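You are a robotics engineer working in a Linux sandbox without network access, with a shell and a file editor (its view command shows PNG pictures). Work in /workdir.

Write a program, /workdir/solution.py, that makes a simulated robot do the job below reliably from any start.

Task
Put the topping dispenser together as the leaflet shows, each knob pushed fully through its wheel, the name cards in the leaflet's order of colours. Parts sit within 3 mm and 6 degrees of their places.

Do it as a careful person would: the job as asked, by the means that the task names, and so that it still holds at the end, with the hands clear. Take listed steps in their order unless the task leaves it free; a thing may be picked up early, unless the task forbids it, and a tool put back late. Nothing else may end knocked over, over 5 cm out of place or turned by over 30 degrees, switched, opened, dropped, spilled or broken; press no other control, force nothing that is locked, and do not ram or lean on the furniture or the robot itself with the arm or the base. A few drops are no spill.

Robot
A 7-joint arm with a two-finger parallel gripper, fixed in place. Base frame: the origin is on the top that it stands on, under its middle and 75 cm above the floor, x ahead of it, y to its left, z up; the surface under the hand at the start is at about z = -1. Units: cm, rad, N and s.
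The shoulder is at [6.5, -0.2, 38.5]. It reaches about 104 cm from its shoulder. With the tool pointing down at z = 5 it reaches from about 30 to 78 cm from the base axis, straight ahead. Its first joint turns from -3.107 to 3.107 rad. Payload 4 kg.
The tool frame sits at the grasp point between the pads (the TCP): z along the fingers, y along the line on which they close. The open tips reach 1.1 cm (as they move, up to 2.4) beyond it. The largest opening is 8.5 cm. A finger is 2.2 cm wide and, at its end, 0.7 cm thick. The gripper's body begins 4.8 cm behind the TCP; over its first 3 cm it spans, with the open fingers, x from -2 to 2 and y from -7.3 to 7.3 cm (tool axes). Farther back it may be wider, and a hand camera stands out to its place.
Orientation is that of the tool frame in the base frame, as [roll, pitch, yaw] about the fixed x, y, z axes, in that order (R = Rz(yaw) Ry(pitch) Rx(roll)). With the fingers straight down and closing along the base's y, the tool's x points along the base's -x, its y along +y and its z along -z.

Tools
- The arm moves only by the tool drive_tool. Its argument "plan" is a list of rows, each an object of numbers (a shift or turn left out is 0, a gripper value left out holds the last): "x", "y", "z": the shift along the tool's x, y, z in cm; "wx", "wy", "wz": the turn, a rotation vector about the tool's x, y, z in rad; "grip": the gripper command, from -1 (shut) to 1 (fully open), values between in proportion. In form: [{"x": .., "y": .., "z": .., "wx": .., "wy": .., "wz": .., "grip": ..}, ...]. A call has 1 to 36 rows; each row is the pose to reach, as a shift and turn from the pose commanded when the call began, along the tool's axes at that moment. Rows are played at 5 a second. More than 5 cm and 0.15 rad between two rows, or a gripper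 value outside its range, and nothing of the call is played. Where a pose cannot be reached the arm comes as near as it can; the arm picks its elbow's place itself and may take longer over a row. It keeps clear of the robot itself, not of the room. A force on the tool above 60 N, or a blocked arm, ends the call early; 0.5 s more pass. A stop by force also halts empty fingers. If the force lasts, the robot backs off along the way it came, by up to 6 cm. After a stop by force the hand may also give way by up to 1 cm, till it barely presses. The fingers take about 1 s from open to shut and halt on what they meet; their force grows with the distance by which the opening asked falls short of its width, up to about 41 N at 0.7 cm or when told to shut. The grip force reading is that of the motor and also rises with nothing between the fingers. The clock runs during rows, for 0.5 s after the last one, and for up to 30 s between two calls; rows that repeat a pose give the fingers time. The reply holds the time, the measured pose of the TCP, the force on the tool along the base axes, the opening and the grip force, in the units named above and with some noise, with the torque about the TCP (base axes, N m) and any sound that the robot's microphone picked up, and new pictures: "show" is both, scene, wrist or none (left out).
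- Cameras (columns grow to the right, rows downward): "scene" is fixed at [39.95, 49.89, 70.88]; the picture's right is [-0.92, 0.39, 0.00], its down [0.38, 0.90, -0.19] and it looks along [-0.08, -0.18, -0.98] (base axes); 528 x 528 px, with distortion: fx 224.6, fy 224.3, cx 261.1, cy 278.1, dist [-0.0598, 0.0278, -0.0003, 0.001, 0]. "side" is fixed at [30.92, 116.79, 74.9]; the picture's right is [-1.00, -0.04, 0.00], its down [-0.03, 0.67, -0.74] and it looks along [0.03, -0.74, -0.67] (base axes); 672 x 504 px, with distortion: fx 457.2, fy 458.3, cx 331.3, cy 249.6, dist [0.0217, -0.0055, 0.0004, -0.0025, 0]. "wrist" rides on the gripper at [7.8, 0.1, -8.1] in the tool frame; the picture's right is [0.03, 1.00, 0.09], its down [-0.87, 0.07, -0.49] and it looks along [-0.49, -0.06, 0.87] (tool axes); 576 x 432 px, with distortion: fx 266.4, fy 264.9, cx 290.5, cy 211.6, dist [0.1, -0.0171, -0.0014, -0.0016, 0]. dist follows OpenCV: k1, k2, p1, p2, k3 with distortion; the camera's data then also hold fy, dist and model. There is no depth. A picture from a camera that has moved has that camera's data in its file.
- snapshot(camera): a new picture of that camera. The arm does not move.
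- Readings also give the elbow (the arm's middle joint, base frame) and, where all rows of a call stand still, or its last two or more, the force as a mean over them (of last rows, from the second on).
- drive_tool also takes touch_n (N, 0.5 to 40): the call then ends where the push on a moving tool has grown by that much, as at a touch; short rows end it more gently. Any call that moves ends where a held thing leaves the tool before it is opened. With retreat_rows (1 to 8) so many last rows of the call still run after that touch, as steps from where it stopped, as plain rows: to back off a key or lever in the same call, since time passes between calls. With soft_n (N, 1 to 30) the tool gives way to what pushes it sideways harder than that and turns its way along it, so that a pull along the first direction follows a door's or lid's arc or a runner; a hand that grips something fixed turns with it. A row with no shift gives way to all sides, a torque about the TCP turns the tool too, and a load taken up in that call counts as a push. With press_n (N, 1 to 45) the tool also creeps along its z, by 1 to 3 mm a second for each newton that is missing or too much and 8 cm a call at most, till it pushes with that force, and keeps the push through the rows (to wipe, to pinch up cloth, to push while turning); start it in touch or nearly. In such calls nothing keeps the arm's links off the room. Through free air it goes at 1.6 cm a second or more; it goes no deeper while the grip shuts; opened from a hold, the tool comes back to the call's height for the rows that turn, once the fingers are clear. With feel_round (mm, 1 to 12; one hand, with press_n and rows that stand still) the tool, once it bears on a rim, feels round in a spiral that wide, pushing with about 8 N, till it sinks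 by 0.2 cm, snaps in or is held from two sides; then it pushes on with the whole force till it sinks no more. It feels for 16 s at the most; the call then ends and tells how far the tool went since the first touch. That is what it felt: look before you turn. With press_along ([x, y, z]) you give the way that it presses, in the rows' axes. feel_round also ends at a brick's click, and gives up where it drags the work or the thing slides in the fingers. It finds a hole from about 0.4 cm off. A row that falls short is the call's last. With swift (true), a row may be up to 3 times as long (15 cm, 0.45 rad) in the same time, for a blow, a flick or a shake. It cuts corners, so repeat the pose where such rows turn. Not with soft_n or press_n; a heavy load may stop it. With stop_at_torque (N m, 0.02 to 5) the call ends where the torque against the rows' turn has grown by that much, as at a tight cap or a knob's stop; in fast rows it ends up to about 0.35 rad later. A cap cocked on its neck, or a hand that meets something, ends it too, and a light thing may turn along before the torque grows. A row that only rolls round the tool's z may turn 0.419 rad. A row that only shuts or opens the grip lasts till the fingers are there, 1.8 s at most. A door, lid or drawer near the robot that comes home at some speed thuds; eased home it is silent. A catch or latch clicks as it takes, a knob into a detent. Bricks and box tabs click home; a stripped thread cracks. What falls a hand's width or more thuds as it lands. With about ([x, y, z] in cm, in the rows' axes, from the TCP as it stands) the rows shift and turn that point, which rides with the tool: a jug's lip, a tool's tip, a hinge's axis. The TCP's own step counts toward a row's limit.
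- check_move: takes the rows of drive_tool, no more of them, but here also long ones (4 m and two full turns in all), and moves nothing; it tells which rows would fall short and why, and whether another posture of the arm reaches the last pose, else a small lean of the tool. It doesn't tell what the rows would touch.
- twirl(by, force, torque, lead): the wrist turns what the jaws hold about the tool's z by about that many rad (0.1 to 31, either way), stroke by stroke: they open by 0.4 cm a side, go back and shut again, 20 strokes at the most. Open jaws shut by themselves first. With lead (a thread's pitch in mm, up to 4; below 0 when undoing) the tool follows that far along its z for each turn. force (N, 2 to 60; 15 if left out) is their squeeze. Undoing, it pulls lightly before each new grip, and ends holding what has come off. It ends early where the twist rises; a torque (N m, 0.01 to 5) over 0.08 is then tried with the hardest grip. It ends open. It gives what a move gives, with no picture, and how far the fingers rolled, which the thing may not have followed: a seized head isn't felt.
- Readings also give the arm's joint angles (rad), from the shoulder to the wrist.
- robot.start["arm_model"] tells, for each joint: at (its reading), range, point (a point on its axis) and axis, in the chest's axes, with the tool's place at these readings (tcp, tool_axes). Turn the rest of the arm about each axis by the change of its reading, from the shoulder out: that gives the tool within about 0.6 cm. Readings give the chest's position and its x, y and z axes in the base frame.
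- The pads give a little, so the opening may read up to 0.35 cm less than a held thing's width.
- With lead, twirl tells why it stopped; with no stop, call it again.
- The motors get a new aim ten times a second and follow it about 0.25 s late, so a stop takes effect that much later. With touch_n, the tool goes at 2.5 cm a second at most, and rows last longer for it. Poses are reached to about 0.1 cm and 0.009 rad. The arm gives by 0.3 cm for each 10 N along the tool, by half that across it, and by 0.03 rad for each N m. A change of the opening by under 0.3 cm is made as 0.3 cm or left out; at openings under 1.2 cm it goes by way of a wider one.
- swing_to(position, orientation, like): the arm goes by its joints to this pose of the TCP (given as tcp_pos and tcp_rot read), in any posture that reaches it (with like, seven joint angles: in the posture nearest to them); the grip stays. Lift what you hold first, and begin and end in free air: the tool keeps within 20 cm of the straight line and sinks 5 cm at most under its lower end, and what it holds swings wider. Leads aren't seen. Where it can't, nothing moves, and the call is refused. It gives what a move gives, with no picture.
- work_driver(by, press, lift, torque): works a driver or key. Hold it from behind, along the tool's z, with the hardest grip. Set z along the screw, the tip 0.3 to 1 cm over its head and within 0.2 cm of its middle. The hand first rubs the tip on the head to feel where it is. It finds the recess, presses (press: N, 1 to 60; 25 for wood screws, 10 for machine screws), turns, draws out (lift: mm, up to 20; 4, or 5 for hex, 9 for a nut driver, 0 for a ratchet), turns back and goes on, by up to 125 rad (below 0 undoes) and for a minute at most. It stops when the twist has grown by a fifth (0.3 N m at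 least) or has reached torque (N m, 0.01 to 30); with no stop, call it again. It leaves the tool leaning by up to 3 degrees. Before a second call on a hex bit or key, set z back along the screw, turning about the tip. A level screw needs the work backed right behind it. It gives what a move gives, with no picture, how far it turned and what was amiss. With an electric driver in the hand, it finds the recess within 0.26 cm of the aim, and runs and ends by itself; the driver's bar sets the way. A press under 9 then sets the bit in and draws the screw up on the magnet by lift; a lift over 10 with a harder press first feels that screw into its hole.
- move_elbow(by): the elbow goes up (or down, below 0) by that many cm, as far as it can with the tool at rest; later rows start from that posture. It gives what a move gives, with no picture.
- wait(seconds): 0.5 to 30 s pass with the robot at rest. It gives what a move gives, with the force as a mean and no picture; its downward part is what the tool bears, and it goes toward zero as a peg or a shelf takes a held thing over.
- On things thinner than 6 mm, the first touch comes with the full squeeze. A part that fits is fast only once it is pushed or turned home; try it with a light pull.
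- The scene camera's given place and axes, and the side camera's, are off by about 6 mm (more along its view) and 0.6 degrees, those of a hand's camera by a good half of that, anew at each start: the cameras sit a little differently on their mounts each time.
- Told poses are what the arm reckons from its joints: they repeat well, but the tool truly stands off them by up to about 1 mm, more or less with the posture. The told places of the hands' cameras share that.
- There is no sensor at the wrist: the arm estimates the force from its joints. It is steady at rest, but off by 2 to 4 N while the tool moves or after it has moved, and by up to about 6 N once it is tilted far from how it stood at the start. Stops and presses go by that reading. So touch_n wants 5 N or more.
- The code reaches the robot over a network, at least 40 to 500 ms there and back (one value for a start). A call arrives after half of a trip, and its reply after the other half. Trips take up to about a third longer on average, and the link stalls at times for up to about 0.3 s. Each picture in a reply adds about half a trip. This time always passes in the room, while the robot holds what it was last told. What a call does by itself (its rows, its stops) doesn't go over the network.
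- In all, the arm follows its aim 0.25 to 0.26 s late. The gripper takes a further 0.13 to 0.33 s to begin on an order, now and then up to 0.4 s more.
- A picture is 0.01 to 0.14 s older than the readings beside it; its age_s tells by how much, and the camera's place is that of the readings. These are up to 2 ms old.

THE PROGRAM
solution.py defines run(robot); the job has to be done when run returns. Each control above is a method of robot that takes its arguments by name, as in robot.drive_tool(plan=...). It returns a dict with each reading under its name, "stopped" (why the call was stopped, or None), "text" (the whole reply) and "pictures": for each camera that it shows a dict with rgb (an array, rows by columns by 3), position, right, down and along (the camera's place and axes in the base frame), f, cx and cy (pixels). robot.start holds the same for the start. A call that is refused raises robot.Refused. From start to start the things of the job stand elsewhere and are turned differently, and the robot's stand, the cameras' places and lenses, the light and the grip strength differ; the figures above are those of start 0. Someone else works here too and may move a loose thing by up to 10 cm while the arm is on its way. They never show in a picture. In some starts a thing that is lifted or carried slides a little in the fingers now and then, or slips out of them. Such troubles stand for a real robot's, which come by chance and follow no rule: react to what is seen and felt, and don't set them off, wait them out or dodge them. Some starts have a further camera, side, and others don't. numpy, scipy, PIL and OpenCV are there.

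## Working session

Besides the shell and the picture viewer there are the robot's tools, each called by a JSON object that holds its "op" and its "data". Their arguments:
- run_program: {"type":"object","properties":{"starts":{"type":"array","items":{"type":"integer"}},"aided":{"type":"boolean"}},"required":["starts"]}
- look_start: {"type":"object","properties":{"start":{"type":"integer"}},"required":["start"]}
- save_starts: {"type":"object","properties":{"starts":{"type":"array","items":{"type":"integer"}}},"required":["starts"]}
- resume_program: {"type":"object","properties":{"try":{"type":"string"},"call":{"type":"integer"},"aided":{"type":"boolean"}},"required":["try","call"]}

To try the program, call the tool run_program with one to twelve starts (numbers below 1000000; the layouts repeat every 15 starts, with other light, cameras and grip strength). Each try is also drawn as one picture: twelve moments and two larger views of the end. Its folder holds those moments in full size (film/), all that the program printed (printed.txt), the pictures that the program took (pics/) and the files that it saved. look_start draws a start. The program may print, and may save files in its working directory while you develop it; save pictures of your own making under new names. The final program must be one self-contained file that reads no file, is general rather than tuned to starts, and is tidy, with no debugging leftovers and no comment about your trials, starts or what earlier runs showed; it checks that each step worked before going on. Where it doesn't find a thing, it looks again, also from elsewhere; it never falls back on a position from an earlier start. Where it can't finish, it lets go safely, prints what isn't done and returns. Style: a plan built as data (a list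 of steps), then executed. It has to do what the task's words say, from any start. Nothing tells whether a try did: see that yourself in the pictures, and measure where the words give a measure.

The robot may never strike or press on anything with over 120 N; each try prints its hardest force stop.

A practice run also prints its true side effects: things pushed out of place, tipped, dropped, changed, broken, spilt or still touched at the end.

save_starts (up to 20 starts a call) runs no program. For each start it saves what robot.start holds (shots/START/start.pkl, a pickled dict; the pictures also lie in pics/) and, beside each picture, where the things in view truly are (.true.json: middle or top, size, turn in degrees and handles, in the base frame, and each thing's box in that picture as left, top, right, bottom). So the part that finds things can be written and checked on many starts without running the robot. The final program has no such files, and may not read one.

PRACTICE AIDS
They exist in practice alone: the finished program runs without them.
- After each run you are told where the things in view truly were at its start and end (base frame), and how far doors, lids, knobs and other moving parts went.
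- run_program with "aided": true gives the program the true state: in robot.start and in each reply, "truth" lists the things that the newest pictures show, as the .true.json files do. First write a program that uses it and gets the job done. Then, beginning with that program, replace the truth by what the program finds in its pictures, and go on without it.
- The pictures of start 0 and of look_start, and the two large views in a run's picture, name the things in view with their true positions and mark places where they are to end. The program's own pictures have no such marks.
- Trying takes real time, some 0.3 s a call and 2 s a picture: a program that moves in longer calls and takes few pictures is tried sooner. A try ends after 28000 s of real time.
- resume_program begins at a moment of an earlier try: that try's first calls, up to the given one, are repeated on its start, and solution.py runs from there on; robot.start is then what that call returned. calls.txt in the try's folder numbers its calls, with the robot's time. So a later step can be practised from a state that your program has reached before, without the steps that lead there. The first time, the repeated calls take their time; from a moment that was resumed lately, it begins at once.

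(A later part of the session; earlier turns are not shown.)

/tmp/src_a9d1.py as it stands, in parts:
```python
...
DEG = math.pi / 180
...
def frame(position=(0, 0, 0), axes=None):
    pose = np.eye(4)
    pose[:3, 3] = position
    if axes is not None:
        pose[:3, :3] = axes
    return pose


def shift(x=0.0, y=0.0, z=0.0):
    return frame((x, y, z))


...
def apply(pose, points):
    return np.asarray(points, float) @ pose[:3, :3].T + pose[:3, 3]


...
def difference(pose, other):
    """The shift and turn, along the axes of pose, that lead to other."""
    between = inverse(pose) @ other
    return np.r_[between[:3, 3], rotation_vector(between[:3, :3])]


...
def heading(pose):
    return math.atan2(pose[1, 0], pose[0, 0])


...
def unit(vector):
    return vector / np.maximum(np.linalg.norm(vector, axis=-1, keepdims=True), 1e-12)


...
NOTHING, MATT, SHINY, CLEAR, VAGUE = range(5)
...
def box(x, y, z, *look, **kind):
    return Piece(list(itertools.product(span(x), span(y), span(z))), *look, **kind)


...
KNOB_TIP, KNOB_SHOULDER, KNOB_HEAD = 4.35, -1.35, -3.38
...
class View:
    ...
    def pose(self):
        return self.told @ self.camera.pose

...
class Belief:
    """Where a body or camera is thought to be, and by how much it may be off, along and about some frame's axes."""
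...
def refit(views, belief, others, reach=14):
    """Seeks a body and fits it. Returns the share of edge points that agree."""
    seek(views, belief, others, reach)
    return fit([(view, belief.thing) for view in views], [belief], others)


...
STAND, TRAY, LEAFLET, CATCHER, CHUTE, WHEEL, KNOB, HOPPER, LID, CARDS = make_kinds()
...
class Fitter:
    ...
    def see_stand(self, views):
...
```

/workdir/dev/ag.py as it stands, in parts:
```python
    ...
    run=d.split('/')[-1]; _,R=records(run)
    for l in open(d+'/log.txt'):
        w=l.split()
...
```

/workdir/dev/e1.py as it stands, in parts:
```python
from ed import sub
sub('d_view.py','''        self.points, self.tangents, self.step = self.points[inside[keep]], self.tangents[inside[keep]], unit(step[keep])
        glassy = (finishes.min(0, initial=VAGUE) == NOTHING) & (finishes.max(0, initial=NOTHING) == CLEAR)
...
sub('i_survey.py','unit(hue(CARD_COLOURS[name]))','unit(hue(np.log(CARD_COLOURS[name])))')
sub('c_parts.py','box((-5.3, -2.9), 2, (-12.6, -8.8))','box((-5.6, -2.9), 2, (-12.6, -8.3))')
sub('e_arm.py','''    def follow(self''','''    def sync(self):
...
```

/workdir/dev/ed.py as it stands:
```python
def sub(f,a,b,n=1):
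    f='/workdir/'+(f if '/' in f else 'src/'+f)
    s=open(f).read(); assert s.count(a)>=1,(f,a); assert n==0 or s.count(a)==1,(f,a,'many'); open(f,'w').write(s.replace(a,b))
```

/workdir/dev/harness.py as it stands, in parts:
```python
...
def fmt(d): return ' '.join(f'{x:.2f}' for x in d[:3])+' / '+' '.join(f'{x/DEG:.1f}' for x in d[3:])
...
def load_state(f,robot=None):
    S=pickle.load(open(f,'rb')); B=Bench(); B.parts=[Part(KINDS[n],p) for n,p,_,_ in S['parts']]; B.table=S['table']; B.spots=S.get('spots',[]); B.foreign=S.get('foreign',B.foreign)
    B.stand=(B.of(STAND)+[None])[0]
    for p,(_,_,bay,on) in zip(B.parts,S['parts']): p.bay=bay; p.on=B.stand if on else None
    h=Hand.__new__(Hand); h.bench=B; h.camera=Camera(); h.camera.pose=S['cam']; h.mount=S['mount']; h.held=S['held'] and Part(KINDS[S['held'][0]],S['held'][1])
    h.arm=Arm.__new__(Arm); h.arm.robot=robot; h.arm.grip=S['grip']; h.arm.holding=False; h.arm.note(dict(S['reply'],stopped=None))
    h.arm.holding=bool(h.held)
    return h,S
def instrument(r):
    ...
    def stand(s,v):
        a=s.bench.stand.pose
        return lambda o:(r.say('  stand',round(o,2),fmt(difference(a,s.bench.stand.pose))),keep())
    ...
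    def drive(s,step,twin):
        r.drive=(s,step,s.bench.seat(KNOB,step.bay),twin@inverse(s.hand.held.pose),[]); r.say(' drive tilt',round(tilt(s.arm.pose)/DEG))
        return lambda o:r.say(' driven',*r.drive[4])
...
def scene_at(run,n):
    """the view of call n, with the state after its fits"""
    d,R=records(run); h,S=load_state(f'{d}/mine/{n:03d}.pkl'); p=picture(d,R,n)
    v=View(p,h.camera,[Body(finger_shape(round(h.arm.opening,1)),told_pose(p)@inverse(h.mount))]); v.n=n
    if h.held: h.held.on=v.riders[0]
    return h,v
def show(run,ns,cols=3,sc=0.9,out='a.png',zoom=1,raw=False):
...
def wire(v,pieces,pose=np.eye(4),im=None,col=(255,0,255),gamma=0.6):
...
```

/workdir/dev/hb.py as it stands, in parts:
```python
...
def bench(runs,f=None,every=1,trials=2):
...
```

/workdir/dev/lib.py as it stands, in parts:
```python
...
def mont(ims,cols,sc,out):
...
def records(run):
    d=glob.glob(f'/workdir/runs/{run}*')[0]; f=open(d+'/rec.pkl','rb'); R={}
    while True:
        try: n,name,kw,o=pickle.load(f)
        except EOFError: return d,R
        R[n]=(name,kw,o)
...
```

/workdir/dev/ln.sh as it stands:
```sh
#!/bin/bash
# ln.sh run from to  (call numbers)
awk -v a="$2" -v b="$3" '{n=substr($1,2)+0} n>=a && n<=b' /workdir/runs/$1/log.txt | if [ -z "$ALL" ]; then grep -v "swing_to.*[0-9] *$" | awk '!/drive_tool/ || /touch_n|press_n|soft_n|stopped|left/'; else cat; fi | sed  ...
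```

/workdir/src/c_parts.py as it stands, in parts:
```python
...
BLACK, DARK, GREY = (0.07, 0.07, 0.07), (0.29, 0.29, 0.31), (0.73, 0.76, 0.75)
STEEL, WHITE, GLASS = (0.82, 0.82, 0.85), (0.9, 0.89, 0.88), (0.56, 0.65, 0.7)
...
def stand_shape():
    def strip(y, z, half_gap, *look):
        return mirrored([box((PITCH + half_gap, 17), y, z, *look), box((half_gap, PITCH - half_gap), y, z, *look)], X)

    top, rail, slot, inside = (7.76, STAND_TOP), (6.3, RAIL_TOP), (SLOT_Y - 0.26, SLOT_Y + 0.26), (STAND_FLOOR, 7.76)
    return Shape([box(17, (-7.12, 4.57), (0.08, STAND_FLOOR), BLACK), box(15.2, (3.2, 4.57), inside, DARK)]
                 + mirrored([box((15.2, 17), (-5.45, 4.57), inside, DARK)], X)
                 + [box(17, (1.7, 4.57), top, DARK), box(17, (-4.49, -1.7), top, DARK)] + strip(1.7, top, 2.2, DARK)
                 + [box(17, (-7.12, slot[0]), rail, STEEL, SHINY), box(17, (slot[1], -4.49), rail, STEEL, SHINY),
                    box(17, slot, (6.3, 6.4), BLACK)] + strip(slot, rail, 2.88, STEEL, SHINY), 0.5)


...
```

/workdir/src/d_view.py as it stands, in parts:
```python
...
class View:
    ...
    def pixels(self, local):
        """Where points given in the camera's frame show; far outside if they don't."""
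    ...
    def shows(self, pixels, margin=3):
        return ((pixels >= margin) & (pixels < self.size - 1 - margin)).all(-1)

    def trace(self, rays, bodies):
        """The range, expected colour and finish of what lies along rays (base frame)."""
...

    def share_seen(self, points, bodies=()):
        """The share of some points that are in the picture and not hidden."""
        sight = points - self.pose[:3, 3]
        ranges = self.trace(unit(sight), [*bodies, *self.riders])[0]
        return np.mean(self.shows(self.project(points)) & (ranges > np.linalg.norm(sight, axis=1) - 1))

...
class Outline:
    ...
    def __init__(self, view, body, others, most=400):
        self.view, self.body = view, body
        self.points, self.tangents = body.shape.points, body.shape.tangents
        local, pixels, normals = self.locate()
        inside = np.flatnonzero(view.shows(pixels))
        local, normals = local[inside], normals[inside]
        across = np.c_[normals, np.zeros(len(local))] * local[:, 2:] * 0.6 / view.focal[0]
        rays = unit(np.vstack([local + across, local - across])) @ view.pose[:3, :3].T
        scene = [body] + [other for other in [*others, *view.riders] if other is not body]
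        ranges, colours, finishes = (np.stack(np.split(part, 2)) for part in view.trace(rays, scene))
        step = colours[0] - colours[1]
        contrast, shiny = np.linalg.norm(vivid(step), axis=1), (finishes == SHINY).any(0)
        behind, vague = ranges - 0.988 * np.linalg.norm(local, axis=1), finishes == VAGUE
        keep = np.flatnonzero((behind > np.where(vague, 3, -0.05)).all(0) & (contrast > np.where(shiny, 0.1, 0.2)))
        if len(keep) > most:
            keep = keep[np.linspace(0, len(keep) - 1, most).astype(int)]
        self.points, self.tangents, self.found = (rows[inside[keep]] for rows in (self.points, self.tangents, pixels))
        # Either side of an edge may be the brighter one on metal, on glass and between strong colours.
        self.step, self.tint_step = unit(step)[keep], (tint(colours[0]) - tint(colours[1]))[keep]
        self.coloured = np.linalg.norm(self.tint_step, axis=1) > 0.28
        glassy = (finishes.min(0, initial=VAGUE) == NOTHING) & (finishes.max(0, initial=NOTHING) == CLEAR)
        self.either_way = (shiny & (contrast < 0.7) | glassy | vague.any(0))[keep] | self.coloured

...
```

```bash
cd /workdir/dev; cat > /tmp/creep.py <<E
from harness import *
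import re
for run in sys.argv[1:]:
    d,R=records(run); L=open(d+'/log.txt').read().split('\n'); out=[]; k=None
    for l in L:
        if 'drive tilt' in l:
            if out: print(run[-2:],' '.join(out))
            out=[]; k=None
        m=re.match(r'\[(\d+) .*push (\S+):\S*\(p',l)
        if m:
            n=int(m[1]); h,v=scene_at(run,n); v.riders.append(h.held); kn=h.held; k0=kn.pose
            if k is not None: kn.pose=k
            a=refit([v],Belief(kn,(0.1,0.03,0.1),(2,0.3,1),frame(1.3*Z)),h.bench.parts,10); k=kn.pose
            p=apply(k,KNOB_HEAD*Y)-apply(k0,KNOB_HEAD*Y); w=(k[2,1]-k0[2,1])
            out.append(f'{m[2]}:({p[0]:.2f} {-p[2]:.2f} {-w/DEG:.0f})'.replace('0.','.'))
    print(run[-2:],' '.join(out))
E
cp /tmp/creep.py creep.py; python creep.py 038_start38 038_start40 038_start41 038_start42
```

```text
38 -4.6:(.02 -.03 4) -3.8:(.05 -.03 5) -3.2:(.07 -.02 6) -2.7:(.08 -.01 6) -2.1:(.08 -.01 5) -1.5:(.09 -.03 4) -.9:(.07 -.06 2) -.3:(.04 -.08 2)
38 -4.5:(.04 -.03 2) -3.5:(.02 .01 2) -2.7:(.04 .03 2) -1.9:(-.02 .09 2) -1.1:(.02 .10 -0) -.2:(-.04 .16 -0)
38 -4.3:(-.06 .09 6) -3.4:(-.01 .08 7)
38 -3.6:(.04 -.01 5) -3.3:(.10 -.04 7)
38 -3.2:(-.04 .03 4) -2.8:(-.12 .10 3) -2.2:(-.13 .14 2) -1.7:(-.12 .15 1) -1.2:(-.13 .17 0) -.8:(-.13 .18 -1) -.6:(-.18 .22 -2) -.3:(-.20 .24 -2) -.1:(-.20 .24 -2)
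40 -4.6:(.00 -.01 3) -3.8:(.01 -.03 4) -3.2:(.02 -.02 4) -2.5:(-.05 -.00 5) -1.8:(-.07 -.04 4) -1.2:(-.08 -.07 3) -.6:(-.08 -.08 2) -.1:(-.07 -.07 2)
40 -4.6:(-.02 .03 2) -3.7:(-.01 .04 3) -3.0:(-.01 .05 3) -2.4:(.01 .05 3) -1.8:(-.04 .10 2) -1.1:(-.08 .12 1) -.4:(-.12 .16 1) .1:(-.12 .16 1)
40 -4.5:(.06 .01 3) -3.6:(.07 .03 3) -3.0:(.12 .03 3) -2.3:(.17 .00 3) -1.7:(.20 -.01 2) -1.1:(.23 -.03 2) -.4:(.23 -.05 1) .0:(.23 -.03 1)
41 -4.6:(-.01 -.01 2) -3.8:(.06 -.05 5) -3.1:(.08 -.05 6) -2.4:(.03 -.03 5) -1.8:(-.09 -.02 4) -1.2:(-.12 -.04 2) -.6:(-.11 -.07 2) -.1:(-.09 -.07 2)
41 -4.4:(-.05 .00 3) -3.6:(-.05 -.01 4) -2.8:(-.02 -.00 5) -2.1:(-.05 -.02 4) -1.5:(-.03 -.05 3) -.8:(-.02 -.09 3) -.1:(-.01 -.09 2)
42 -4.5:(-.04 .03 2) -3.5:(-.05 .02 3) -2.5:(-.05 .01 3) -1.5:(-.04 -.02 3) -.6:(-.02 -.06 2) .2:(.02 -.09 2)
42 -4.5:(-.01 .02 2) -3.6:(.03 .03 3) -2.7:(.08 .05 5) -1.9:(.01 .08 3) -1.0:(-.01 .10 1) -.2:(-.04 .13 1)
42 -4.6:(-.02 .04 2) -3.8:(.02 .02 3) -3.2:(.05 -.00 4) -2.6:(.09 -.01 5) -2.1:(.08 -.03 4) -1.6:(.08 -.06 3) -1.1:(.05 -.06 2) -.6:(.09 -.09 3) -.3:(.09 -.09 3) -.2:(.10 -.10 3) -.2:(.09 -.10 3)
```

```bash
cd /workdir; grep -n "STEP 0\|STEP 1 " runs/038_start38/log.txt; W=120 dev/ln.sh 038_start38 48 80
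```

```text
45:[48 141s] STEP 0 crumb catcher (middle) 13:03:26
418:[337 608s] STEP 1 lids within reach 13:11:47
[48 settle leaflet 0.85 -0.01 -0.02 -0.59 / -0.1 0 0.1
[48 ('orange', 'purple', 'teal')
[48 STEP 0 crumb catcher (middle) 13:03:26
[48 take crumb catcher [44.6 28.8 -0.1] tilt 0 w 0.3
[51 settle crumb catcher 0.87 -0.06 -0.02 -0.02 / -0.2 -0.2 -0.1
[52 3 t9 [49.92 29.73 2.77] F [0.3, 1.6, 0.9] w 2.41 0.2 
[55 held 0.62 0 0.01 0 / 0 0.1 0.1
[58 stand 0 0 0 0 / 0 0.0 0.0
[59 5 t15 [43.76 34. 3.71] F [-1.1, 0.3, 5.0] w 0.26 21.4 
[60 held 0.62 0 0 0 / 0 -0.1 -0.1
[60 stand 0 0 0 0 / 0 0.0 0.0
[61 3 t9 [41.44 32.99 3.55] F [1.6, 1.0, 0.4] w 0.26 21.2 
[62 held 0.62 0 0 0 / 0 -0.1 -0.1
[62 stand 0 0 0 0 / 0 0.0 0.0
[62 insert tilt 0 [35.77 30.49 3.57]
[64 31 t8 [41.04 32.81 3.59] F [2.0, 2.6, -0.4] w 0.26 21.7 stopped in row 6: TOUCH
[66 held 0.62 0 0 0 / 0 0 0.0
[66 stand 0 0 0 0 / 0 0.0 0.0
[68 31 t8 [41. 32.83 3.64] F [1.5, 2.8, -1.1] w 0.26 21.6 stopped in row 7: TOUCH
[70 held 0.62 0 0 0 / 0 0 -0.0
[70 stand 0 0 0 0 / 0 0.0 0.0
[72 31 t8 [40.98 32.9 3.61] F [1.7, 2.5, -1.2] w 0.26 21.9 stopped in row 6: TOUCH
[74 held 0.62 0 0 0 / 0 0 0.0
[74 stand 0 0 0 0 / 0 0.0 0.0
[76 31 t8 [41.08 32.69 3.67] F [0.6, 1.8, -0.5] w 0.26 21.2 stopped in row 7: TOUCH
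[78 held 0.62 0 0 0 / 0 0 -0.0
[78 stand 0 0 0 0 / 0 0.0 0.0
[80 31 t8 [40.99 32.83 3.79] F [1.6, 0.5, -1.3] w 0.33 21.8 stopped in row 7: TOUCH
```

```bash
cd /workdir/dev; python - <<E
from harness import *
d,R=records('038_start38'); ims=[]
for n in (51,58,62):
    h,v=scene_at('038_start38',n); im=wire(v,STAND.shape.pieces,h.bench.stand.pose); ims.append(im)
print(h.bench.stand.pose[:3,3],heading(h.bench.stand.pose)/DEG, h.bench.table)
fs=sorted(glob.glob(d+'/film/*')); print(fs[:4]); ims.append(cv2.resize(np.array(Image.open(fs[1]).convert('RGB')),(576,432)))
mont(ims,2,1,'a.png')
E
grep "stand 0\.[1-9]" ../runs/038_start38/log.txt | head -8; grep -n "TROUBLE\|STEP" ../runs/038_start38/log.txt | head -12
```

```text
[24.318 25.46  -0.118] 113.64780894417355 -0.11757193843146768
['/workdir/runs/038_start38/film/00_0s.png', '/workdir/runs/038_start38/film/01_70s.png', '/workdir/runs/038_start38/film/02_152s.png', '/workdir/runs/038_start38/film/03_238s.png']
[6 14s]   settle stand 0.9 0.02 0.17 0.01 / 0.4 -0.0 -0.1
[191 371s]   stand 0.81 -0.00 -0.02 -0.00 / 0.0 0.0 0.3
[193 377s]   stand 0.82 -0.02 0.01 0.00 / -0.0 0.0 -0.2
[196 382s]   stand 0.81 0.01 0.00 -0.00 / 0.0 -0.0 -0.2
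[205 402s]   settle stand 0.94 -0.01 0.01 0.00 / -0.1 0.2 0.1
[347 630s]   stand 0.91 0.05 -0.01 -0.00 / 0.1 -0.2 -0.1
[349 632s]   stand 0.92 0.01 -0.00 0.00 / -0.0 0.0 0.0
[356 649s]   stand 0.95 0.00 0.02 0.00 / -0.0 -0.0 -0.0
45:[48 141s] STEP 0 crumb catcher (middle) 13:03:26
114:[102 213s] TROUBLE in insert it didn't go in
199:[168 315s] TROUBLE in insert it didn't go in
223:[188 363s] TROUBLE in follow it slipped out of the fingers
318:[259 482s] TROUBLE in insert it didn't go in
403:[325 583s] TROUBLE in insert it didn't go in
418:[337 608s] STEP 1 lids within reach 13:11:47
419:[337 608s] STEP 2 chute (left) 13:11:48
444:[356 649s] STEP 3 chute (middle) 13:12:24
469:[375 687s] STEP 4 chute (right) 13:13:04
494:[394 734s] STEP 5 wheel (left) 13:13:49
522:[413 774s] STEP 6 wheel (middle) 13:14:28
```

View /workdir/v/a.png

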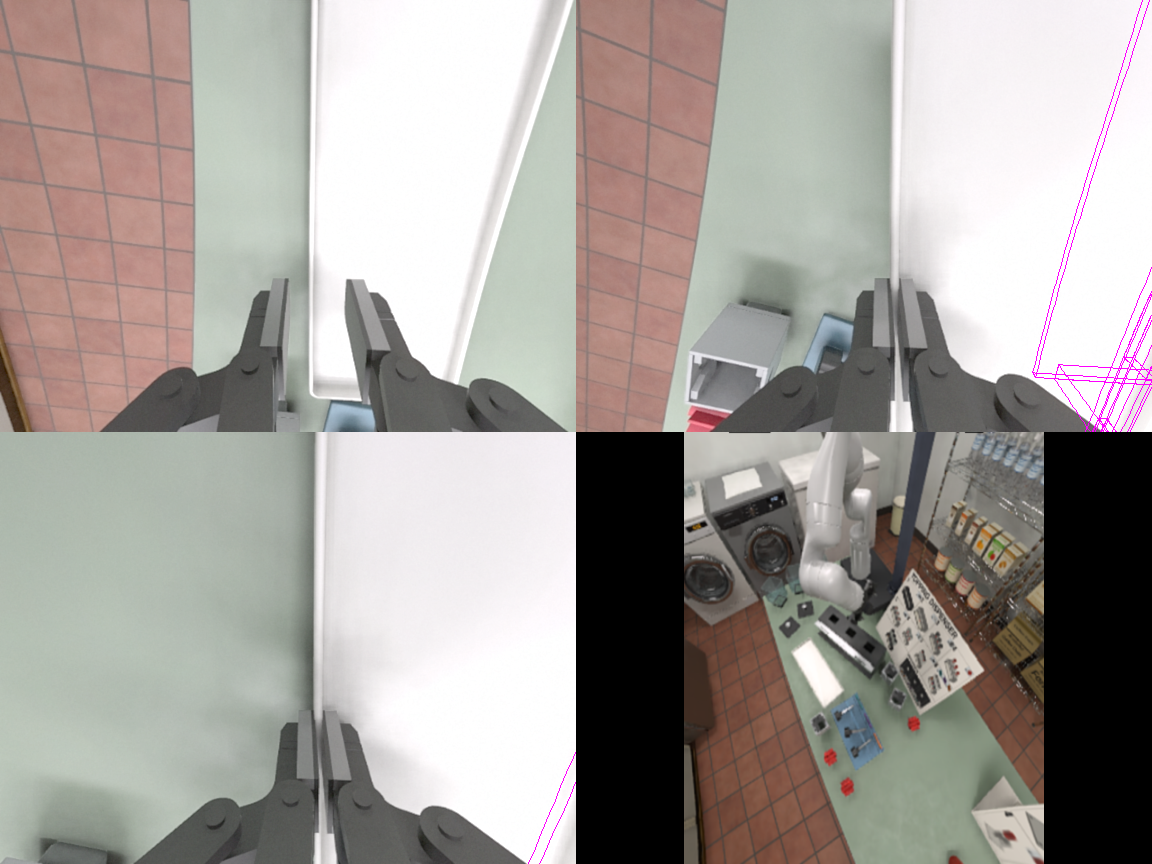

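```bash
cd /workdir; grep -n "STEP [2-5] \|TROUBLE" runs/038_start42/log.txt | head; W=100 dev/ln.sh 038_start42 111 146
```

```text
99:[93 235s] STEP 2 chute (left) 13:05:21
124:[112 269s] STEP 3 chute (middle) 13:05:50
195:[167 336s] TROUBLE in insert it didn't go in
278:[235 427s] TROUBLE in insert it didn't go in
368:[305 528s] TROUBLE in insert it didn't go in
412:[340 600s] STEP 4 chute (right) 13:11:48
438:[360 639s] STEP 5 wheel (left) 13:12:21
543:[434 784s] TROUBLE in grip the fingers didn't close on it
840:[625 1379s] TROUBLE in advance it can't be driven further
857:[640 1419s] TROUBLE in see_held it can't be made out between the fingers
[112 stand 0.86 -0.01 0 0 / 0 0 0.1
[112 measure chute (left) 0.87 0.04 0 -0.01 / 0.1 0 -0.1
[112 STEP 3 chute (middle) 13:05:50
[112 take chute [69.9 11. -0.5] tilt 0 w 5.6
[115 settle chute 0.89 -0.04 -0.01 0 / 0 0 -0.4
[116 3 t9 [69.86 10.98 4.79] F [0.2, 0.8, 1.7] w 7.15 0 
[119 held 0.82 0.02 0.02 0 / -0.1 -0.2 0.1
[122 held 0.81 0.01 0 0 / -0.1 0.1 0.0
[122 stand 0.85 -0.01 -0.06 0.01 / 0 0 -0.0
[123 3 t9 [35.32 4.68 13.83] F [0.1, -0.1, 1.9] w 5.6 36.9 
[124 held 0.84 0 0 0 / 0 0 -0.0
[124 stand 0.84 -0.25 0.03 0 / 0 0 -0.1
[125 3 t9 [35.12 4.53 13.86] F [0.9, 0.2, 1.1] w 5.6 37.4 
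[126 held 0.82 0 0 0 / 0 0 -0.0
[126 stand 0.82 -0.27 -0.01 0 / 0 0 -0.0
[127 3 t9 [34.95 4.34 13.88] F [0.3, 1.4, 0.6] w 5.6 36.3 
[127 insert tilt 0 [34.96 4.36 11.77]
[129 10 t8 [34.95 4.35 13.4 ] F [0.9, 0.1, 1.5] w 5.6 36.8 stopped in row 5: TOUCH
[131 held 0.82 0 0 0 / 0 0 -0.0
[131 stand 0.8 -0.14 0 0 / 0 0 0.1
[133 10 t8 [34.86 4.26 13.41] F [1.0, 0.5, 1.2] w 5.6 37.1 stopped in row 5: TOUCH
[135 held 0.81 0 0 0 / 0 0 -0.0
[135 stand 0.78 -0.22 0 0 / 0 0 -0.0
[137 10 t8 [34.56 4.03 13.41] F [-0.1, 1.2, 2.0] w 5.6 36.7 stopped in row 5: TOUCH
[139 held 0.81 0 0 0 / 0 -0.1 -0.0
[139 stand 0.78 -0.23 -0.01 0 / 0 0.0 -0.0
[141 10 t8 [34.56 4.04 13.41] F [-0.7, -0.3, 0.4] w 5.6 36.6 stopped in row 5: TOUCH
[143 held 0.81 0 0 0 / 0 0 -0.0
[143 stand 0.75 -0.30 0.02 0 / 0 0.0 -0.0
[145 10 t8 [34.34 3.63 13.41] F [0.0, 0.7, 0.7] w 5.6 36.7 stopped in row 5: TOUCH
```

```bash
cd /workdir/dev; python - <<E
from harness import *
show('038_start42',[122,124,126],3,0.9)
E
```

```text
(no output)
```

View /workdir/v/a.png

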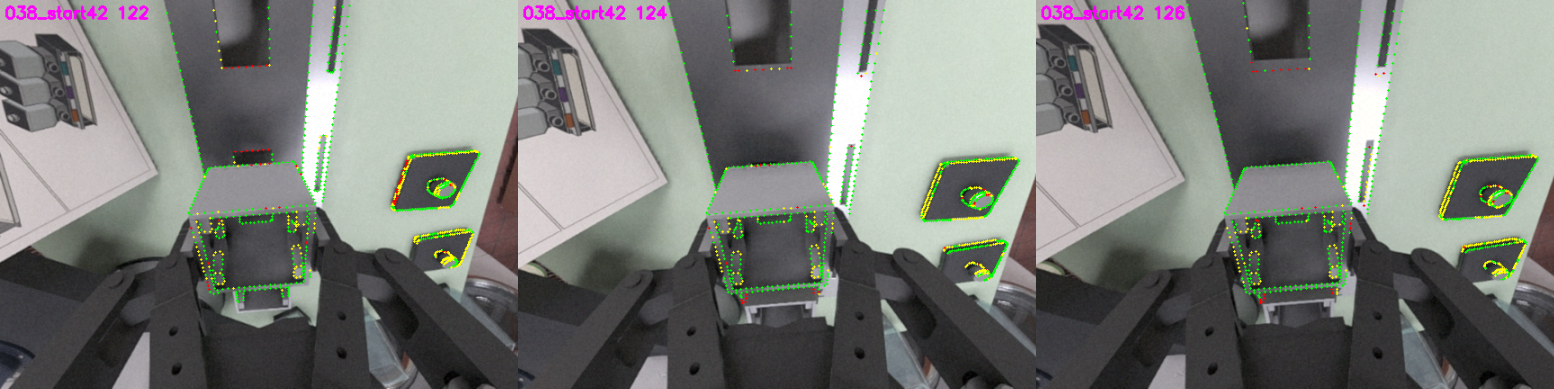

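```bash
cp -r /workdir/src /tmp/src_bak5; cd /workdir/dev; cat > sb.py <<E
"""stand fit benchmark"""
from harness import *
import re
E=[]
for run in sys.argv[1:]:
    d,R=records(run); h0,S=load_state(d+'/mine/step0.pkl'); ref=h0.bench.stand.pose; txt=open(d+'/log.txt').read().split('STEP 8 ')[0]
    ns=sorted({int(m) for m in re.findall(r'\[(\d+) \d+s\]\s+stand 0\.[1-9]',txt)}); ns=[n for n in ns if not (run.endswith('42') and 130<n<330)]
    for n in ns:
        if not os.path.exists(f'{d}/mine/{n:03d}.pkl'): continue
        h,v=scene_at(run,n)
        if h.held: v.riders.append(h.held)
        for s in (-0.15,0.15):
            h.bench.stand.pose=ref@shift(s,s/2); a=Fitter(h).see_stand([v]); e=difference(ref,h.bench.stand.pose); E.append((e[0],e[1],e[5]/DEG,a))
            if abs(e[0])>0.17: print(run,n,s,fmt(e),round(a,2))
E=np.array(E); print(len(E),np.sqrt((E**2).mean(0)),np.percentile(abs(E),95,axis=0))
E
time python sb.py 038_start40 038_start41 038_start42 032_start39 032_start44
```

```text
038_start41 88 -0.15 -0.18 0.03 0.00 / -0.0 0.0 0.0 0.83
038_start41 88 0.15 -0.20 0.03 0.00 / -0.0 0.0 0.0 0.8
038_start41 108 -0.15 -0.32 0.02 0.00 / -0.0 -0.0 0.0 0.79
038_start42 124 -0.15 -0.20 0.01 0.00 / -0.0 -0.0 -0.0 0.85
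038_start42 124 0.15 -0.21 0.01 0.00 / -0.0 -0.0 -0.0 0.84
038_start42 126 -0.15 -0.22 -0.00 0.00 / -0.0 -0.0 -0.1 0.83
178 [0.068 0.035 0.076 0.836] [0.152 0.075 0.133 0.931]
real	0m13.995s
user	0m12.838s
sys	0m1.085s
```

```bash
cd /workdir/dev; cat ed.py; python - <<E
from ed import sub
sub('c_parts.py','''                    box(17, slot, (6.3, 6.4), BLACK)] + strip(slot, rail, 2.88, STEEL, SHINY), 0.5)''','''                    box(17, slot, (6.3, 6.4), BLACK)] + strip(slot, rail, 2.88, STEEL, SHINY)
                 + [box(15.1, (-4.4, 3.1), (4.4, 4.5), (0.12, 0.12, 0.12), VAGUE)], 0.5)''')
E
python sb.py 038_start40 038_start41 038_start42 032_start39 032_start44
python - <<E
from ed import sub
sub('d_view.py','''        inside = np.flatnonzero(view.shows(pixels))
        local, normals = local[inside], normals[inside]
        across = np.c_[normals, np.zeros(len(local))] * local[:, 2:] * 0.6 / view.focal[0]
        rays = unit(np.vstack([local + across, local - across])) @ view.pose[:3, :3].T
        scene = [body] + [other for other in [*others, *view.riders] if other is not body]
        ranges, colours, finishes = (np.stack(np.split(part, 2)) for part in view.trace(rays, scene))
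''','''        inside = np.flatnonzero(view.shows(pixels))
        if body not in view.riders:
            inside = inside[(view.astride(local[inside], 6 * normals[inside], view.riders)[2] == NOTHING).all(0)]
        local, scene = local[inside], [body] + [other for other in [*others, *view.riders] if other is not body]
        ranges, colours, finishes = view.astride(local, 0.6 * normals[inside], scene)
''')
sub('d_view.py','''    def share_seen(self''','''    def astride(self, local, offsets, bodies):
        """Traces rays that pass either side of points in the camera's frame, by some offsets in pixels."""
        across = np.c_[offsets, np.zeros(len(local))] * local[:, 2:] / self.focal[0]
        rays = unit(np.vstack([local + across, local - across])) @ self.pose[:3, :3].T
        return [np.stack(np.split(part, 2)) for part in self.trace(rays, bodies)]

    def share_seen(self''')
E
python sb.py 038_start40 038_start41 038_start42 032_start39 032_start44
```

```text
def sub(f,a,b,n=1):
    f='/workdir/'+(f if '/' in f else 'src/'+f)
    s=open(f).read(); assert s.count(a)>=1,(f,a); assert n==0 or s.count(a)==1,(f,a,'many'); open(f,'w').write(s.replace(a,b))
178 [0.054 0.035 0.076 0.843] [0.15  0.075 0.133 0.936]
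178 [0.055 0.034 0.059 0.832] [0.15  0.075 0.124 0.933]
```

```bash
cd /workdir; ALL=1 W=130 dev/ln.sh 038_start42 428 434; ALL=1 W=130 dev/ln.sh 038_start38 874 880; ALL=1 W=130 dev/ln.sh 038_start41 664 690 | grep -v swing
```

```text
[428 stand 0.9 0 0 0 / 0 0 -0.1
[428 host 0.82 0 0.06 0 / 0 0 -0.1
[428 measure wheel (right) 0.71 0.06 0.08 -0.02 / 0 11.6 -0.2
[428 STEP 8 knob (left) 13:14:36
[428 take knob [61.3 20.5 1.7] tilt 20 w 1.95
[429 2 [45.69 3.37 21.94] F [-0.8, -0.4, -0.9] w 3.2 0 
[430 swing_to 0 [66.08 21.44 11.29] F [0.5, -0.3, -0.8] w 3.2 0 
[431 settle knob 0.86 -0.23 0.05 0.03 / 1.8 2.6 -3.0
[432 3 t9 [66. 20.95 10.06] F [-1.4, -0.3, -0.2] w 3.2 0 
[433 2 [66.01 20.91 10.01] F [-1.4, -0.5, -0.4] w 3.2 0 
[434 5 [66.07 21.08 10.8 ] F [-1.8, 0.0, -1.5] w 3.2 0.1 
[434 TROUBLE in grip the fingers didn't close on it
[434 look_again [66.1 21.1 10.8]
[874 2 [32.65 27.06 28.88] F [-0.3, 2.7, 2.1] w 4.39 0 
[875 swing_to 0 [49.95 2.33 11.04] F [-2.5, 1.6, -0.1] w 4.39 0 
[876 settle lid 0.78 -0.01 0.04 0 / 0.1 -0.1 0.2
[877 3 t9 [49.9 2.35 3.95] F [-1.1, 2.4, 2.5] w 4.39 0 
[878 2 [49.91 2.38 3.98] F [-1.8, 1.9, 3.0] w 1.39 0.1 
[879 2 [49.91 2.38 3.98] F [-1.7, 1.8, 2.9] w 4.39 0 
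[880 5 [49.91 2.36 11.01] F [0.2, 2.6, -0.4] w 4.39 0.1 
[880 TROUBLE in grip the fingers didn't close on it
[880 look_again [49.9 2.4 11. ]
[664 stand 0.77 -0.04 -0.01 -0.01 / 0 0 -0.0
[664 measure purple card (middle) 0.92 0.02 0.03 0.01 / 0.1 0 0.0
[664 STEP 20 teal card (right) 13:43:41
[664 take teal card [56.4 -6.6 -0.4] tilt 15 w 5.6
[665 2 [ 29.1 -35. 17.05] F [2.3, -3.0, 4.6] w 6.33 0.1 
[667 settle teal card 0.78 0.01 -0.05 -0.01 / 0.2 -0.1 -0.3
[668 3 t9 [56.62 -6.87 3.51] F [3.2, -1.8, 2.3] w 6.33 0 
[669 2 [56.66 -6.9 3.54] F [4.4, -2.4, 1.0] w 5.6 17.0 
[670 5 [56.72 -6.86 6.04] F [3.2, 0.1, 1.8] w 5.6 17.8 
[671 held 0.77 0.19 0.01 0.02 / -0.1 -13.1 -0.0
[672 4 [56.71 -6.82 24.09] F [2.8, -0.6, 0.6] w 5.6 16.7 
[674 stand 0.82 0.02 0.03 0 / 0 0 0.1
[675 3 [ 40.6 -21.72 16.65] F [3.2, -0.7, 0.7] w 5.6 17.5 
[676 2 t15 [ 40.63 -21.74 13.93] F [2.3, 0.7, 2.3] w 5.6 17.5 
[677 held 0.52 0.01 0.01 0 / -0.1 -0.4 0.0
[677 stand 0.69 -0.01 -0.03 0 / 0 0.0 -0.0
[678 3 t9 [ 40.64 -21.71 11.42] F [3.9, -0.6, 0.6] w 5.6 17.3 
[679 held 0.56 0.03 0.01 0 / 0 -1.5 0.0
[679 stand 0.6 0.02 0.02 0 / 0 0 0.0
[679 TROUBLE in advance it has slid too far in the fingers
[679 lay_down [ 5. -56.4 -0.8]
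[680 3 [ 40.67 -21.7 24.04] F [4.1, -1.1, 1.1] w 5.6 17.6 
[682 1 [ 5.11 -56.37 16.95] F [4.5, 0.4, 0.6] w 5.6 17.5 
[683 5 t15 [ 5.17 -56.35 6.17] F [1.5, -1.8, 1.6] w 5.6 17.3 
[684 held 0.71 -0.03 0 0 / 0 1.6 -0.0
[685 8 t8 [ 5.18 -56.44 3.25] F [2.4, -0.2, 2.2] w 5.6 17.0 
[686 2 [ 5.2 -56.45 3.15] F [2.6, -0.4, 1.0] w 6.33 0.1 
[687 5 [ 5.21 -56.63 10.13] F [1.4, -1.9, 1.2] w 6.33 0.1 
[687 look_again [ 40.6 -21.7 11.4]
[688 5 [ 5.24 -56.56 29.95] F [2.9, 1.2, 1.6] w 6.33 0.1 
```

```bash
cd /workdir/dev; python - <<E
from harness import *
d,R=records('038_start42'); print(R[432][1]['plan']); print(R[432][2]['text'][:700]); print(R[430][2]['joint angles'])
E
cd ..; ALL=1 W=150 dev/ln.sh 038_start38 183 188; grep -h -A6 "take .* card" runs/03[28]*/log.txt | grep held | cut -c1-70; cat src/i_survey.py | sed -n 95,175p
```

```text
[{'x': 0.034071652459786606, 'y': 0.3637359205178399, 'z': 1.7262805206901035, 'wx': 0.04738337196743325, 'wy': -0.045722000462559476, 'wz': 0.038468747869720786, 'grip': -0.2705882352941176}, {'x': -0.08903690777071915, 'y': 0.2311406371210154, 'z': 4.4703218420296515, 'wx': 0.04738337196743325, 'wy': -0.045722000462559476, 'wz': 0.038468747869720786, 'grip': -0.2705882352941176}, {'x': -0.2121454680012107, 'y': 0.09854535372419093, 'z': 7.214363163369203, 'wx': 0.04738337196743325, 'wy': -0.045722000462559476, 'wz': 0.038468747869720786, 'grip': -0.2705882352941176}]
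time: 782.2
tcp_pos: [66.0, 20.95, 10.06]
tcp_rot: [-3.11, 0.372, 0.957]
force: [-1.4, -0.3, -0.2]
moment: [0.01, -0.04, 0.14]
gripper_width: 3.2
grip_force: 0.0
joint angles: [0.412, 1.548, 0.033, 0.04, 0.136, 1.887, 0.565]
elbow: [44.79, 16.41, 39.4]
out of reach, approached as far as the arm can: row 1 (row 1: joint 4 at its end (1 is at the shoulder); short by 0.4 cm and 0.017 rad)
joints allow a turn about the tool's z of: [3.491, -2.443]
chest position: [-0.02, 0.0, 38.48]
chest axes: [[1.0, 0.0, 0.0], [0.0, 1.0, 0.0], [0.0, 0.0, 1.0]]
[0.422, 1.396, 0.01, 0.344, 0.159, 1.695, 0.555]
[183 settle crumb catcher 0.81 -0.06 0.05 0 / -0.5 -0.1 -0.1
[184 3 t9 [41.35 32.9 3.18] F [-1.6, 1.2, -0.6] w 2.41 0.1 
[185 2 [41.34 32.9 3.18] F [-1.4, 1.8, -0.7] w 0.26 21.4 
[186 5 [41.36 32.9 5.73] F [2.0, 1.3, -2.8] w 0.26 21.7 
[187 held 0.54 0 0.01 0 / 0 0 -0.0
[188 2 [43.7 35.22 13.04] F [1.7, 1.1, -0.2] w 0 20.5 stopped in row 2: the held thing left the tool; the commanded pose is now the measured one
[188 TROUBLE in follow it slipped out of the fingers
        for bay in (0, 1, 1, 0, -1, -1):
            self.glance(apply(self.bench.stand.pose, (bay * 7, -2, 7)), 24, unlike(poses))
            poses.append(self.hand.arm.pose)

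    def find_stand(self):
        """Sweeps high over the table till the stand shows."""
        bench, side = self.bench, math.copysign(1, self.hand.arm.pose[1, 3])
        region = squares(shift(34), 14, 42, 14, slacks=[(0.8, 0)])
        for bearing in (25, 60, -25, 0, -60, 90, -90):
            facing = frame(SHOULDER * (1, 1, 0)) @ turn(Z, side * bearing * DEG)
            self.hand.go(facing @ shift(46, 0, 40) @ turn(Z, side * 90 * DEG) @ turn(Y, -15 * DEG) @ POINTING_DOWN)
            self.views.append(self.hand.look())
            for stand in bench.search(STAND, self.views[-1:], region):
                self.glance(stand.middle, 42, along(-Z))
                if bench.settle(stand, self.views[-1:], 0.8, STAND.lookalikes) > 0.6:
                    bench.stand = stand
                    return bench.level()
                bench.parts.remove(stand)
        raise Trouble("the stand wasn't found")

    def calibrate(self):
        """Finds the camera's error of mounting and the table's height from all views of the stand."""
        bench = self.bench
        beliefs = [Belief(bench.stand, 1.5, (0.02, 0.02, 3)), Belief(self.hand.camera, (0.3, 0.3, 0.6), 0.4)]
        for reaches in ((16, 12, 8, 5), (8, 4, 2.5, 2)):
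            agreement = fit([(view, bench.stand) for view in self.views], beliefs, bench.parts, reaches)
        if agreement < bench.SURE:
            raise Trouble("the stand can't be made out")
        bench.level()

    def anywhere(self, kind, **how):
        return [squares(self.bench.stand.pose, *WORK_AREA, 14 if kind.shape.radius > 10 else 7, **how)]

    def on_tray(self, kind):
        y, z, slide = (-7, 2.25, 4.5) if kind is KNOB else (0, 0.4, 2)
        return [Region(apply(tray.pose, [(x, y, 0) for x in (-7.6, 0, 7.6)]), slide, [shift(z=z)], [tray])
                for tray in self.bench.of(TRAY) if kind in ON_TRAY]

    @staticmethod
    def fallen(kind):
        return dict(rests=kind.rests, slacks=[(0.05, 0), (0.4, 25 / kind.shape.radius)])

    def however(self, kind):
        return self.on_tray(kind) + self.anywhere(kind, **self.fallen(kind))

    def search(self, kinds, where):
        """Searches the views for the missing things of some kinds. True if none is missing then."""
        for kind in kinds:
            for region in where(kind):
                if self.bench.missing(kind):
                    self.bench.search(kind, self.views, region, self.bench.missing(kind))
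        return not any(map(self.bench.missing, kinds))

    def find(self, kinds, where):
        """Searches, and takes more views from elsewhere while things are missing."""
        for direction in ((0.3, 0.4, -1), (-0.3, -0.3, -1)):
            if self.search(kinds, where):
                return True
            self.overlook(25, 36, direction)
        return self.search(kinds, where)

    def read_colours(self):
        """The cards' colours in the leaflet's picture from above, from left to right."""
        def colour_at(x, y, half_width):
            patch = np.stack([*np.meshgrid(np.linspace(-half_width, half_width, 25) + x, np.linspace(-0.15, 0.15, 5) + y),
                              np.zeros((5, 25))], -1)
            return np.median(sample(view.rgb, view.project(apply(leaflet.pose @ LEAFLET_PAGE, patch))).mean(0), 0) + 1

        leaflet, = self.bench.of(LEAFLET)
        for direction, distance in (((0, 0.6, -1), 22), ((0.3, 0.4, -1), 19), ((-0.3, 0.9, -1), 25), ((0, 0.2, -1), 30)):
            self.glance(apply(leaflet.pose @ LEAFLET_PAGE, LEAFLET_STRIPS[1]), distance,
                        along(leaflet.pose[:3, :3] @ direction))
            view = self.views[-1]
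            self.bench.settle(leaflet, [view] + self.bench.best_views(self.views[:-1], leaflet.middle, 15, 2))
            grey = np.median([colour_at(x, y, 0.6) for x, y, _ in np.array(LEAFLET_STRIPS[:2]) + 2.8 * X], 0)
            hues = [hue(np.log(colour_at(x, y, 1.2) / grey)) for x, y, _ in LEAFLET_STRIPS]
            for order in itertools.permutations(CARD_COLOURS):
                if all(seen @ unit(hue(np.log(CARD_COLOURS[name]))) > max(0.75 * np.linalg.norm(seen), 0.04)
                       for seen, name in zip(hues, order)):
                    return order
        raise Trouble("the leaflet's order of colours can't be read")
```

```bash
cd /workdir; sed -n 1,94p src/i_survey.py; grep -h -A9 "take .* card" runs/03[28]*/log.txt | grep held | cut -c1-70
```

```text
# ----------------------------------------------------------------------------------------------
# Looking round for the things
# ----------------------------------------------------------------------------------------------

WORK_AREA = (-52, 60), (-42, 24)  # in the stand's frame
ON_TABLE, ON_TRAY = [TRAY, CATCHER, LID, CHUTE, WHEEL, HOPPER], [*CARDS.values(), KNOB]


class Survey:
    def __init__(self, hand):
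        self.hand, self.bench, self.views = hand, hand.bench, []

    def take_stock(self):
        bench = self.bench
        bench.headroom = 29.0
        self.find_stand()
        self.overlook(33, 42, -Z)
        self.calibrate()
        if not self.find([LEAFLET], lambda kind: [squares(bench.stand.pose, (-30, 66), (-6, 44), 14)]):
            raise Trouble("the leaflet wasn't found")
        bench.headroom = 13.0
        self.circle_stand()
        self.calibrate()
        self.find(ON_TABLE, self.anywhere)
        bench.headroom = 0.0
        for tray in bench.of(TRAY):
            for direction in ((0, 0.6, -1), (0, -0.4, -1)):
                self.glance(tray.middle, 26, along(tray.pose[:3, :3] @ direction))
        for kind in ON_TRAY:
            for region in self.on_tray(kind):
                bench.search(kind, self.views, region, kind.count)
        self.look_everywhere()
        self.map_table()

    def map_table(self):
        """Finds where the table is bare, but for the things of the job: there it shows even and in its tint."""
        bench = self.bench
        points = bench.tiles(*(np.array(WORK_AREA) + (-8, 8)), 2)
        seen, bare = np.zeros((2, len(points)))
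        for view in self.views:
            sight, pixels = points - view.pose[:3, 3], view.project(points)
            open_to_view = view.shows(pixels) & (unit(sight)[:, 2] < -0.6)
            for offset in np.c_[polygon(1.2, 4), np.zeros(4)]:
                open_to_view &= view.expect(points + offset, bench.parts + view.riders)[1] == NOTHING
            seen += open_to_view
            bare += open_to_view & (sample(view.table_mask, pixels[None])[0] > 0)
        own = np.min([part.kind.hull.distance(apply(inverse(part.place), points)) for part in bench.parts
                      if part.kind not in (ROBOT, LEAFLET)], 0) < 3
        free = own | (bare > 0.45 * seen)
        bench.spots, bench.foreign = points[free], points[~free]

    def look_again(self, spot):
        """Looks round a spot, and searches for whatever is missing or no longer where it was."""
        def near(kind):
            return self.on_tray(kind) + [squares(frame(spot), 12, 12, 14 if kind.shape.radius > 10 else 6, **self.fallen(kind))]

        bench, self.views, spot = self.bench, [], np.array([*spot[:2], self.bench.table])
        bench.headroom = 13.0
        for direction in ((0, 0, -1), (0.5, 0.3, -1), (-0.5, 0.3, -1), (0, -0.5, -1)):
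            self.glance(spot, 34, along(bench.stand.pose[:3, :3] @ direction))
        for part in [part for part in bench.parts if part.kind in ON_TABLE + ON_TRAY and part.on is None]:
            others = [other for other in bench.parts if other is not part and other.kind is not TRAY]
            views = [view for view in self.views if view.share_seen(part.corners, others) > 0.9]
            if len(views) > 1 and bench.settle(part, views, 0.02) < bench.SURE:
                bench.parts.remove(part)
        self.check_stand()
        self.search(ON_TABLE + ON_TRAY, near)
        bench.headroom = 0.0

    def look_everywhere(self):
        self.bench.headroom = 13.0
        self.find(ON_TABLE + ON_TRAY, self.however)
        self.bench.headroom = 0.0

    def check_stand(self):
        """Follows the stand, with all that is on it, if it has been moved."""
        bench, stand, before, everything = self.bench, self.bench.stand, self.bench.stand.pose, self.bench.parts
        views = [view for view in self.views if view.share_seen(stand.corners) > 0.6]
        if len(views) > 1 and bench.settle(stand, views, 0.01) < bench.SURE:
            bench.parts = [part for part in everything if stand not in (part, part.on)]
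            found = bench.search(STAND, views, squares(before, 0, 0, 14, slacks=[(0.01, 0)]))
            stand.pose, bench.parts = found[0].pose if found else before, everything

    def glance(self, target, distance, dislike):
        with contextlib.suppress(Trouble):
            self.views.append(self.hand.look_at(target, distance, dislike))

    def overlook(self, spacing, distance, direction):
        for spot in self.bench.tiles(*WORK_AREA, spacing):
            self.glance(spot, distance, along(self.bench.stand.pose[:3, :3] @ direction))

    def circle_stand(self):
        poses = []
[538 1394s]   held 0.47 -0.24 0.01 -0.21 / -0.0 4.8 -0.0
[939 2227s]   held 0.75 0.01 0.02 0.12 / -0.1 -2.8 0.1
[961 2270s]   held 0.87 0.06 0.01 0.00 / -0.1 -2.0 0.1
[983 2310s]   held 0.87 0.05 0.02 -0.00 / 0.0 -1.2 -0.1
[503 1327s]   held 0.9 -0.00 0.01 0.02 / -0.1 -1.3 0.1
[525 1375s]   held 0.89 -0.03 0.01 0.02 / 0.1 -0.4 -0.1
[547 1422s]   held 0.89 0.07 0.01 -0.01 / -0.1 -1.6 0.1
[626 1751s]   held 0.83 0.06 0.03 0.00 / -0.1 -2.4 -0.1
[649 1798s]   held 0.86 -0.04 0.01 0.02 / 0.0 -0.9 -0.0
[671 1844s]   held 0.77 0.19 0.01 0.02 / -0.1 -13.1 -0.0
[782 1744s]   held 0.9 0.00 0.02 0.01 / -0.1 -1.2 -0.0
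[806 1790s]   held 0.8 -0.01 0.02 0.01 / -0.1 -1.0 0.0
[828 1830s]   held 0.87 -0.03 0.01 0.01 / -0.1 -1.4 -0.0
```

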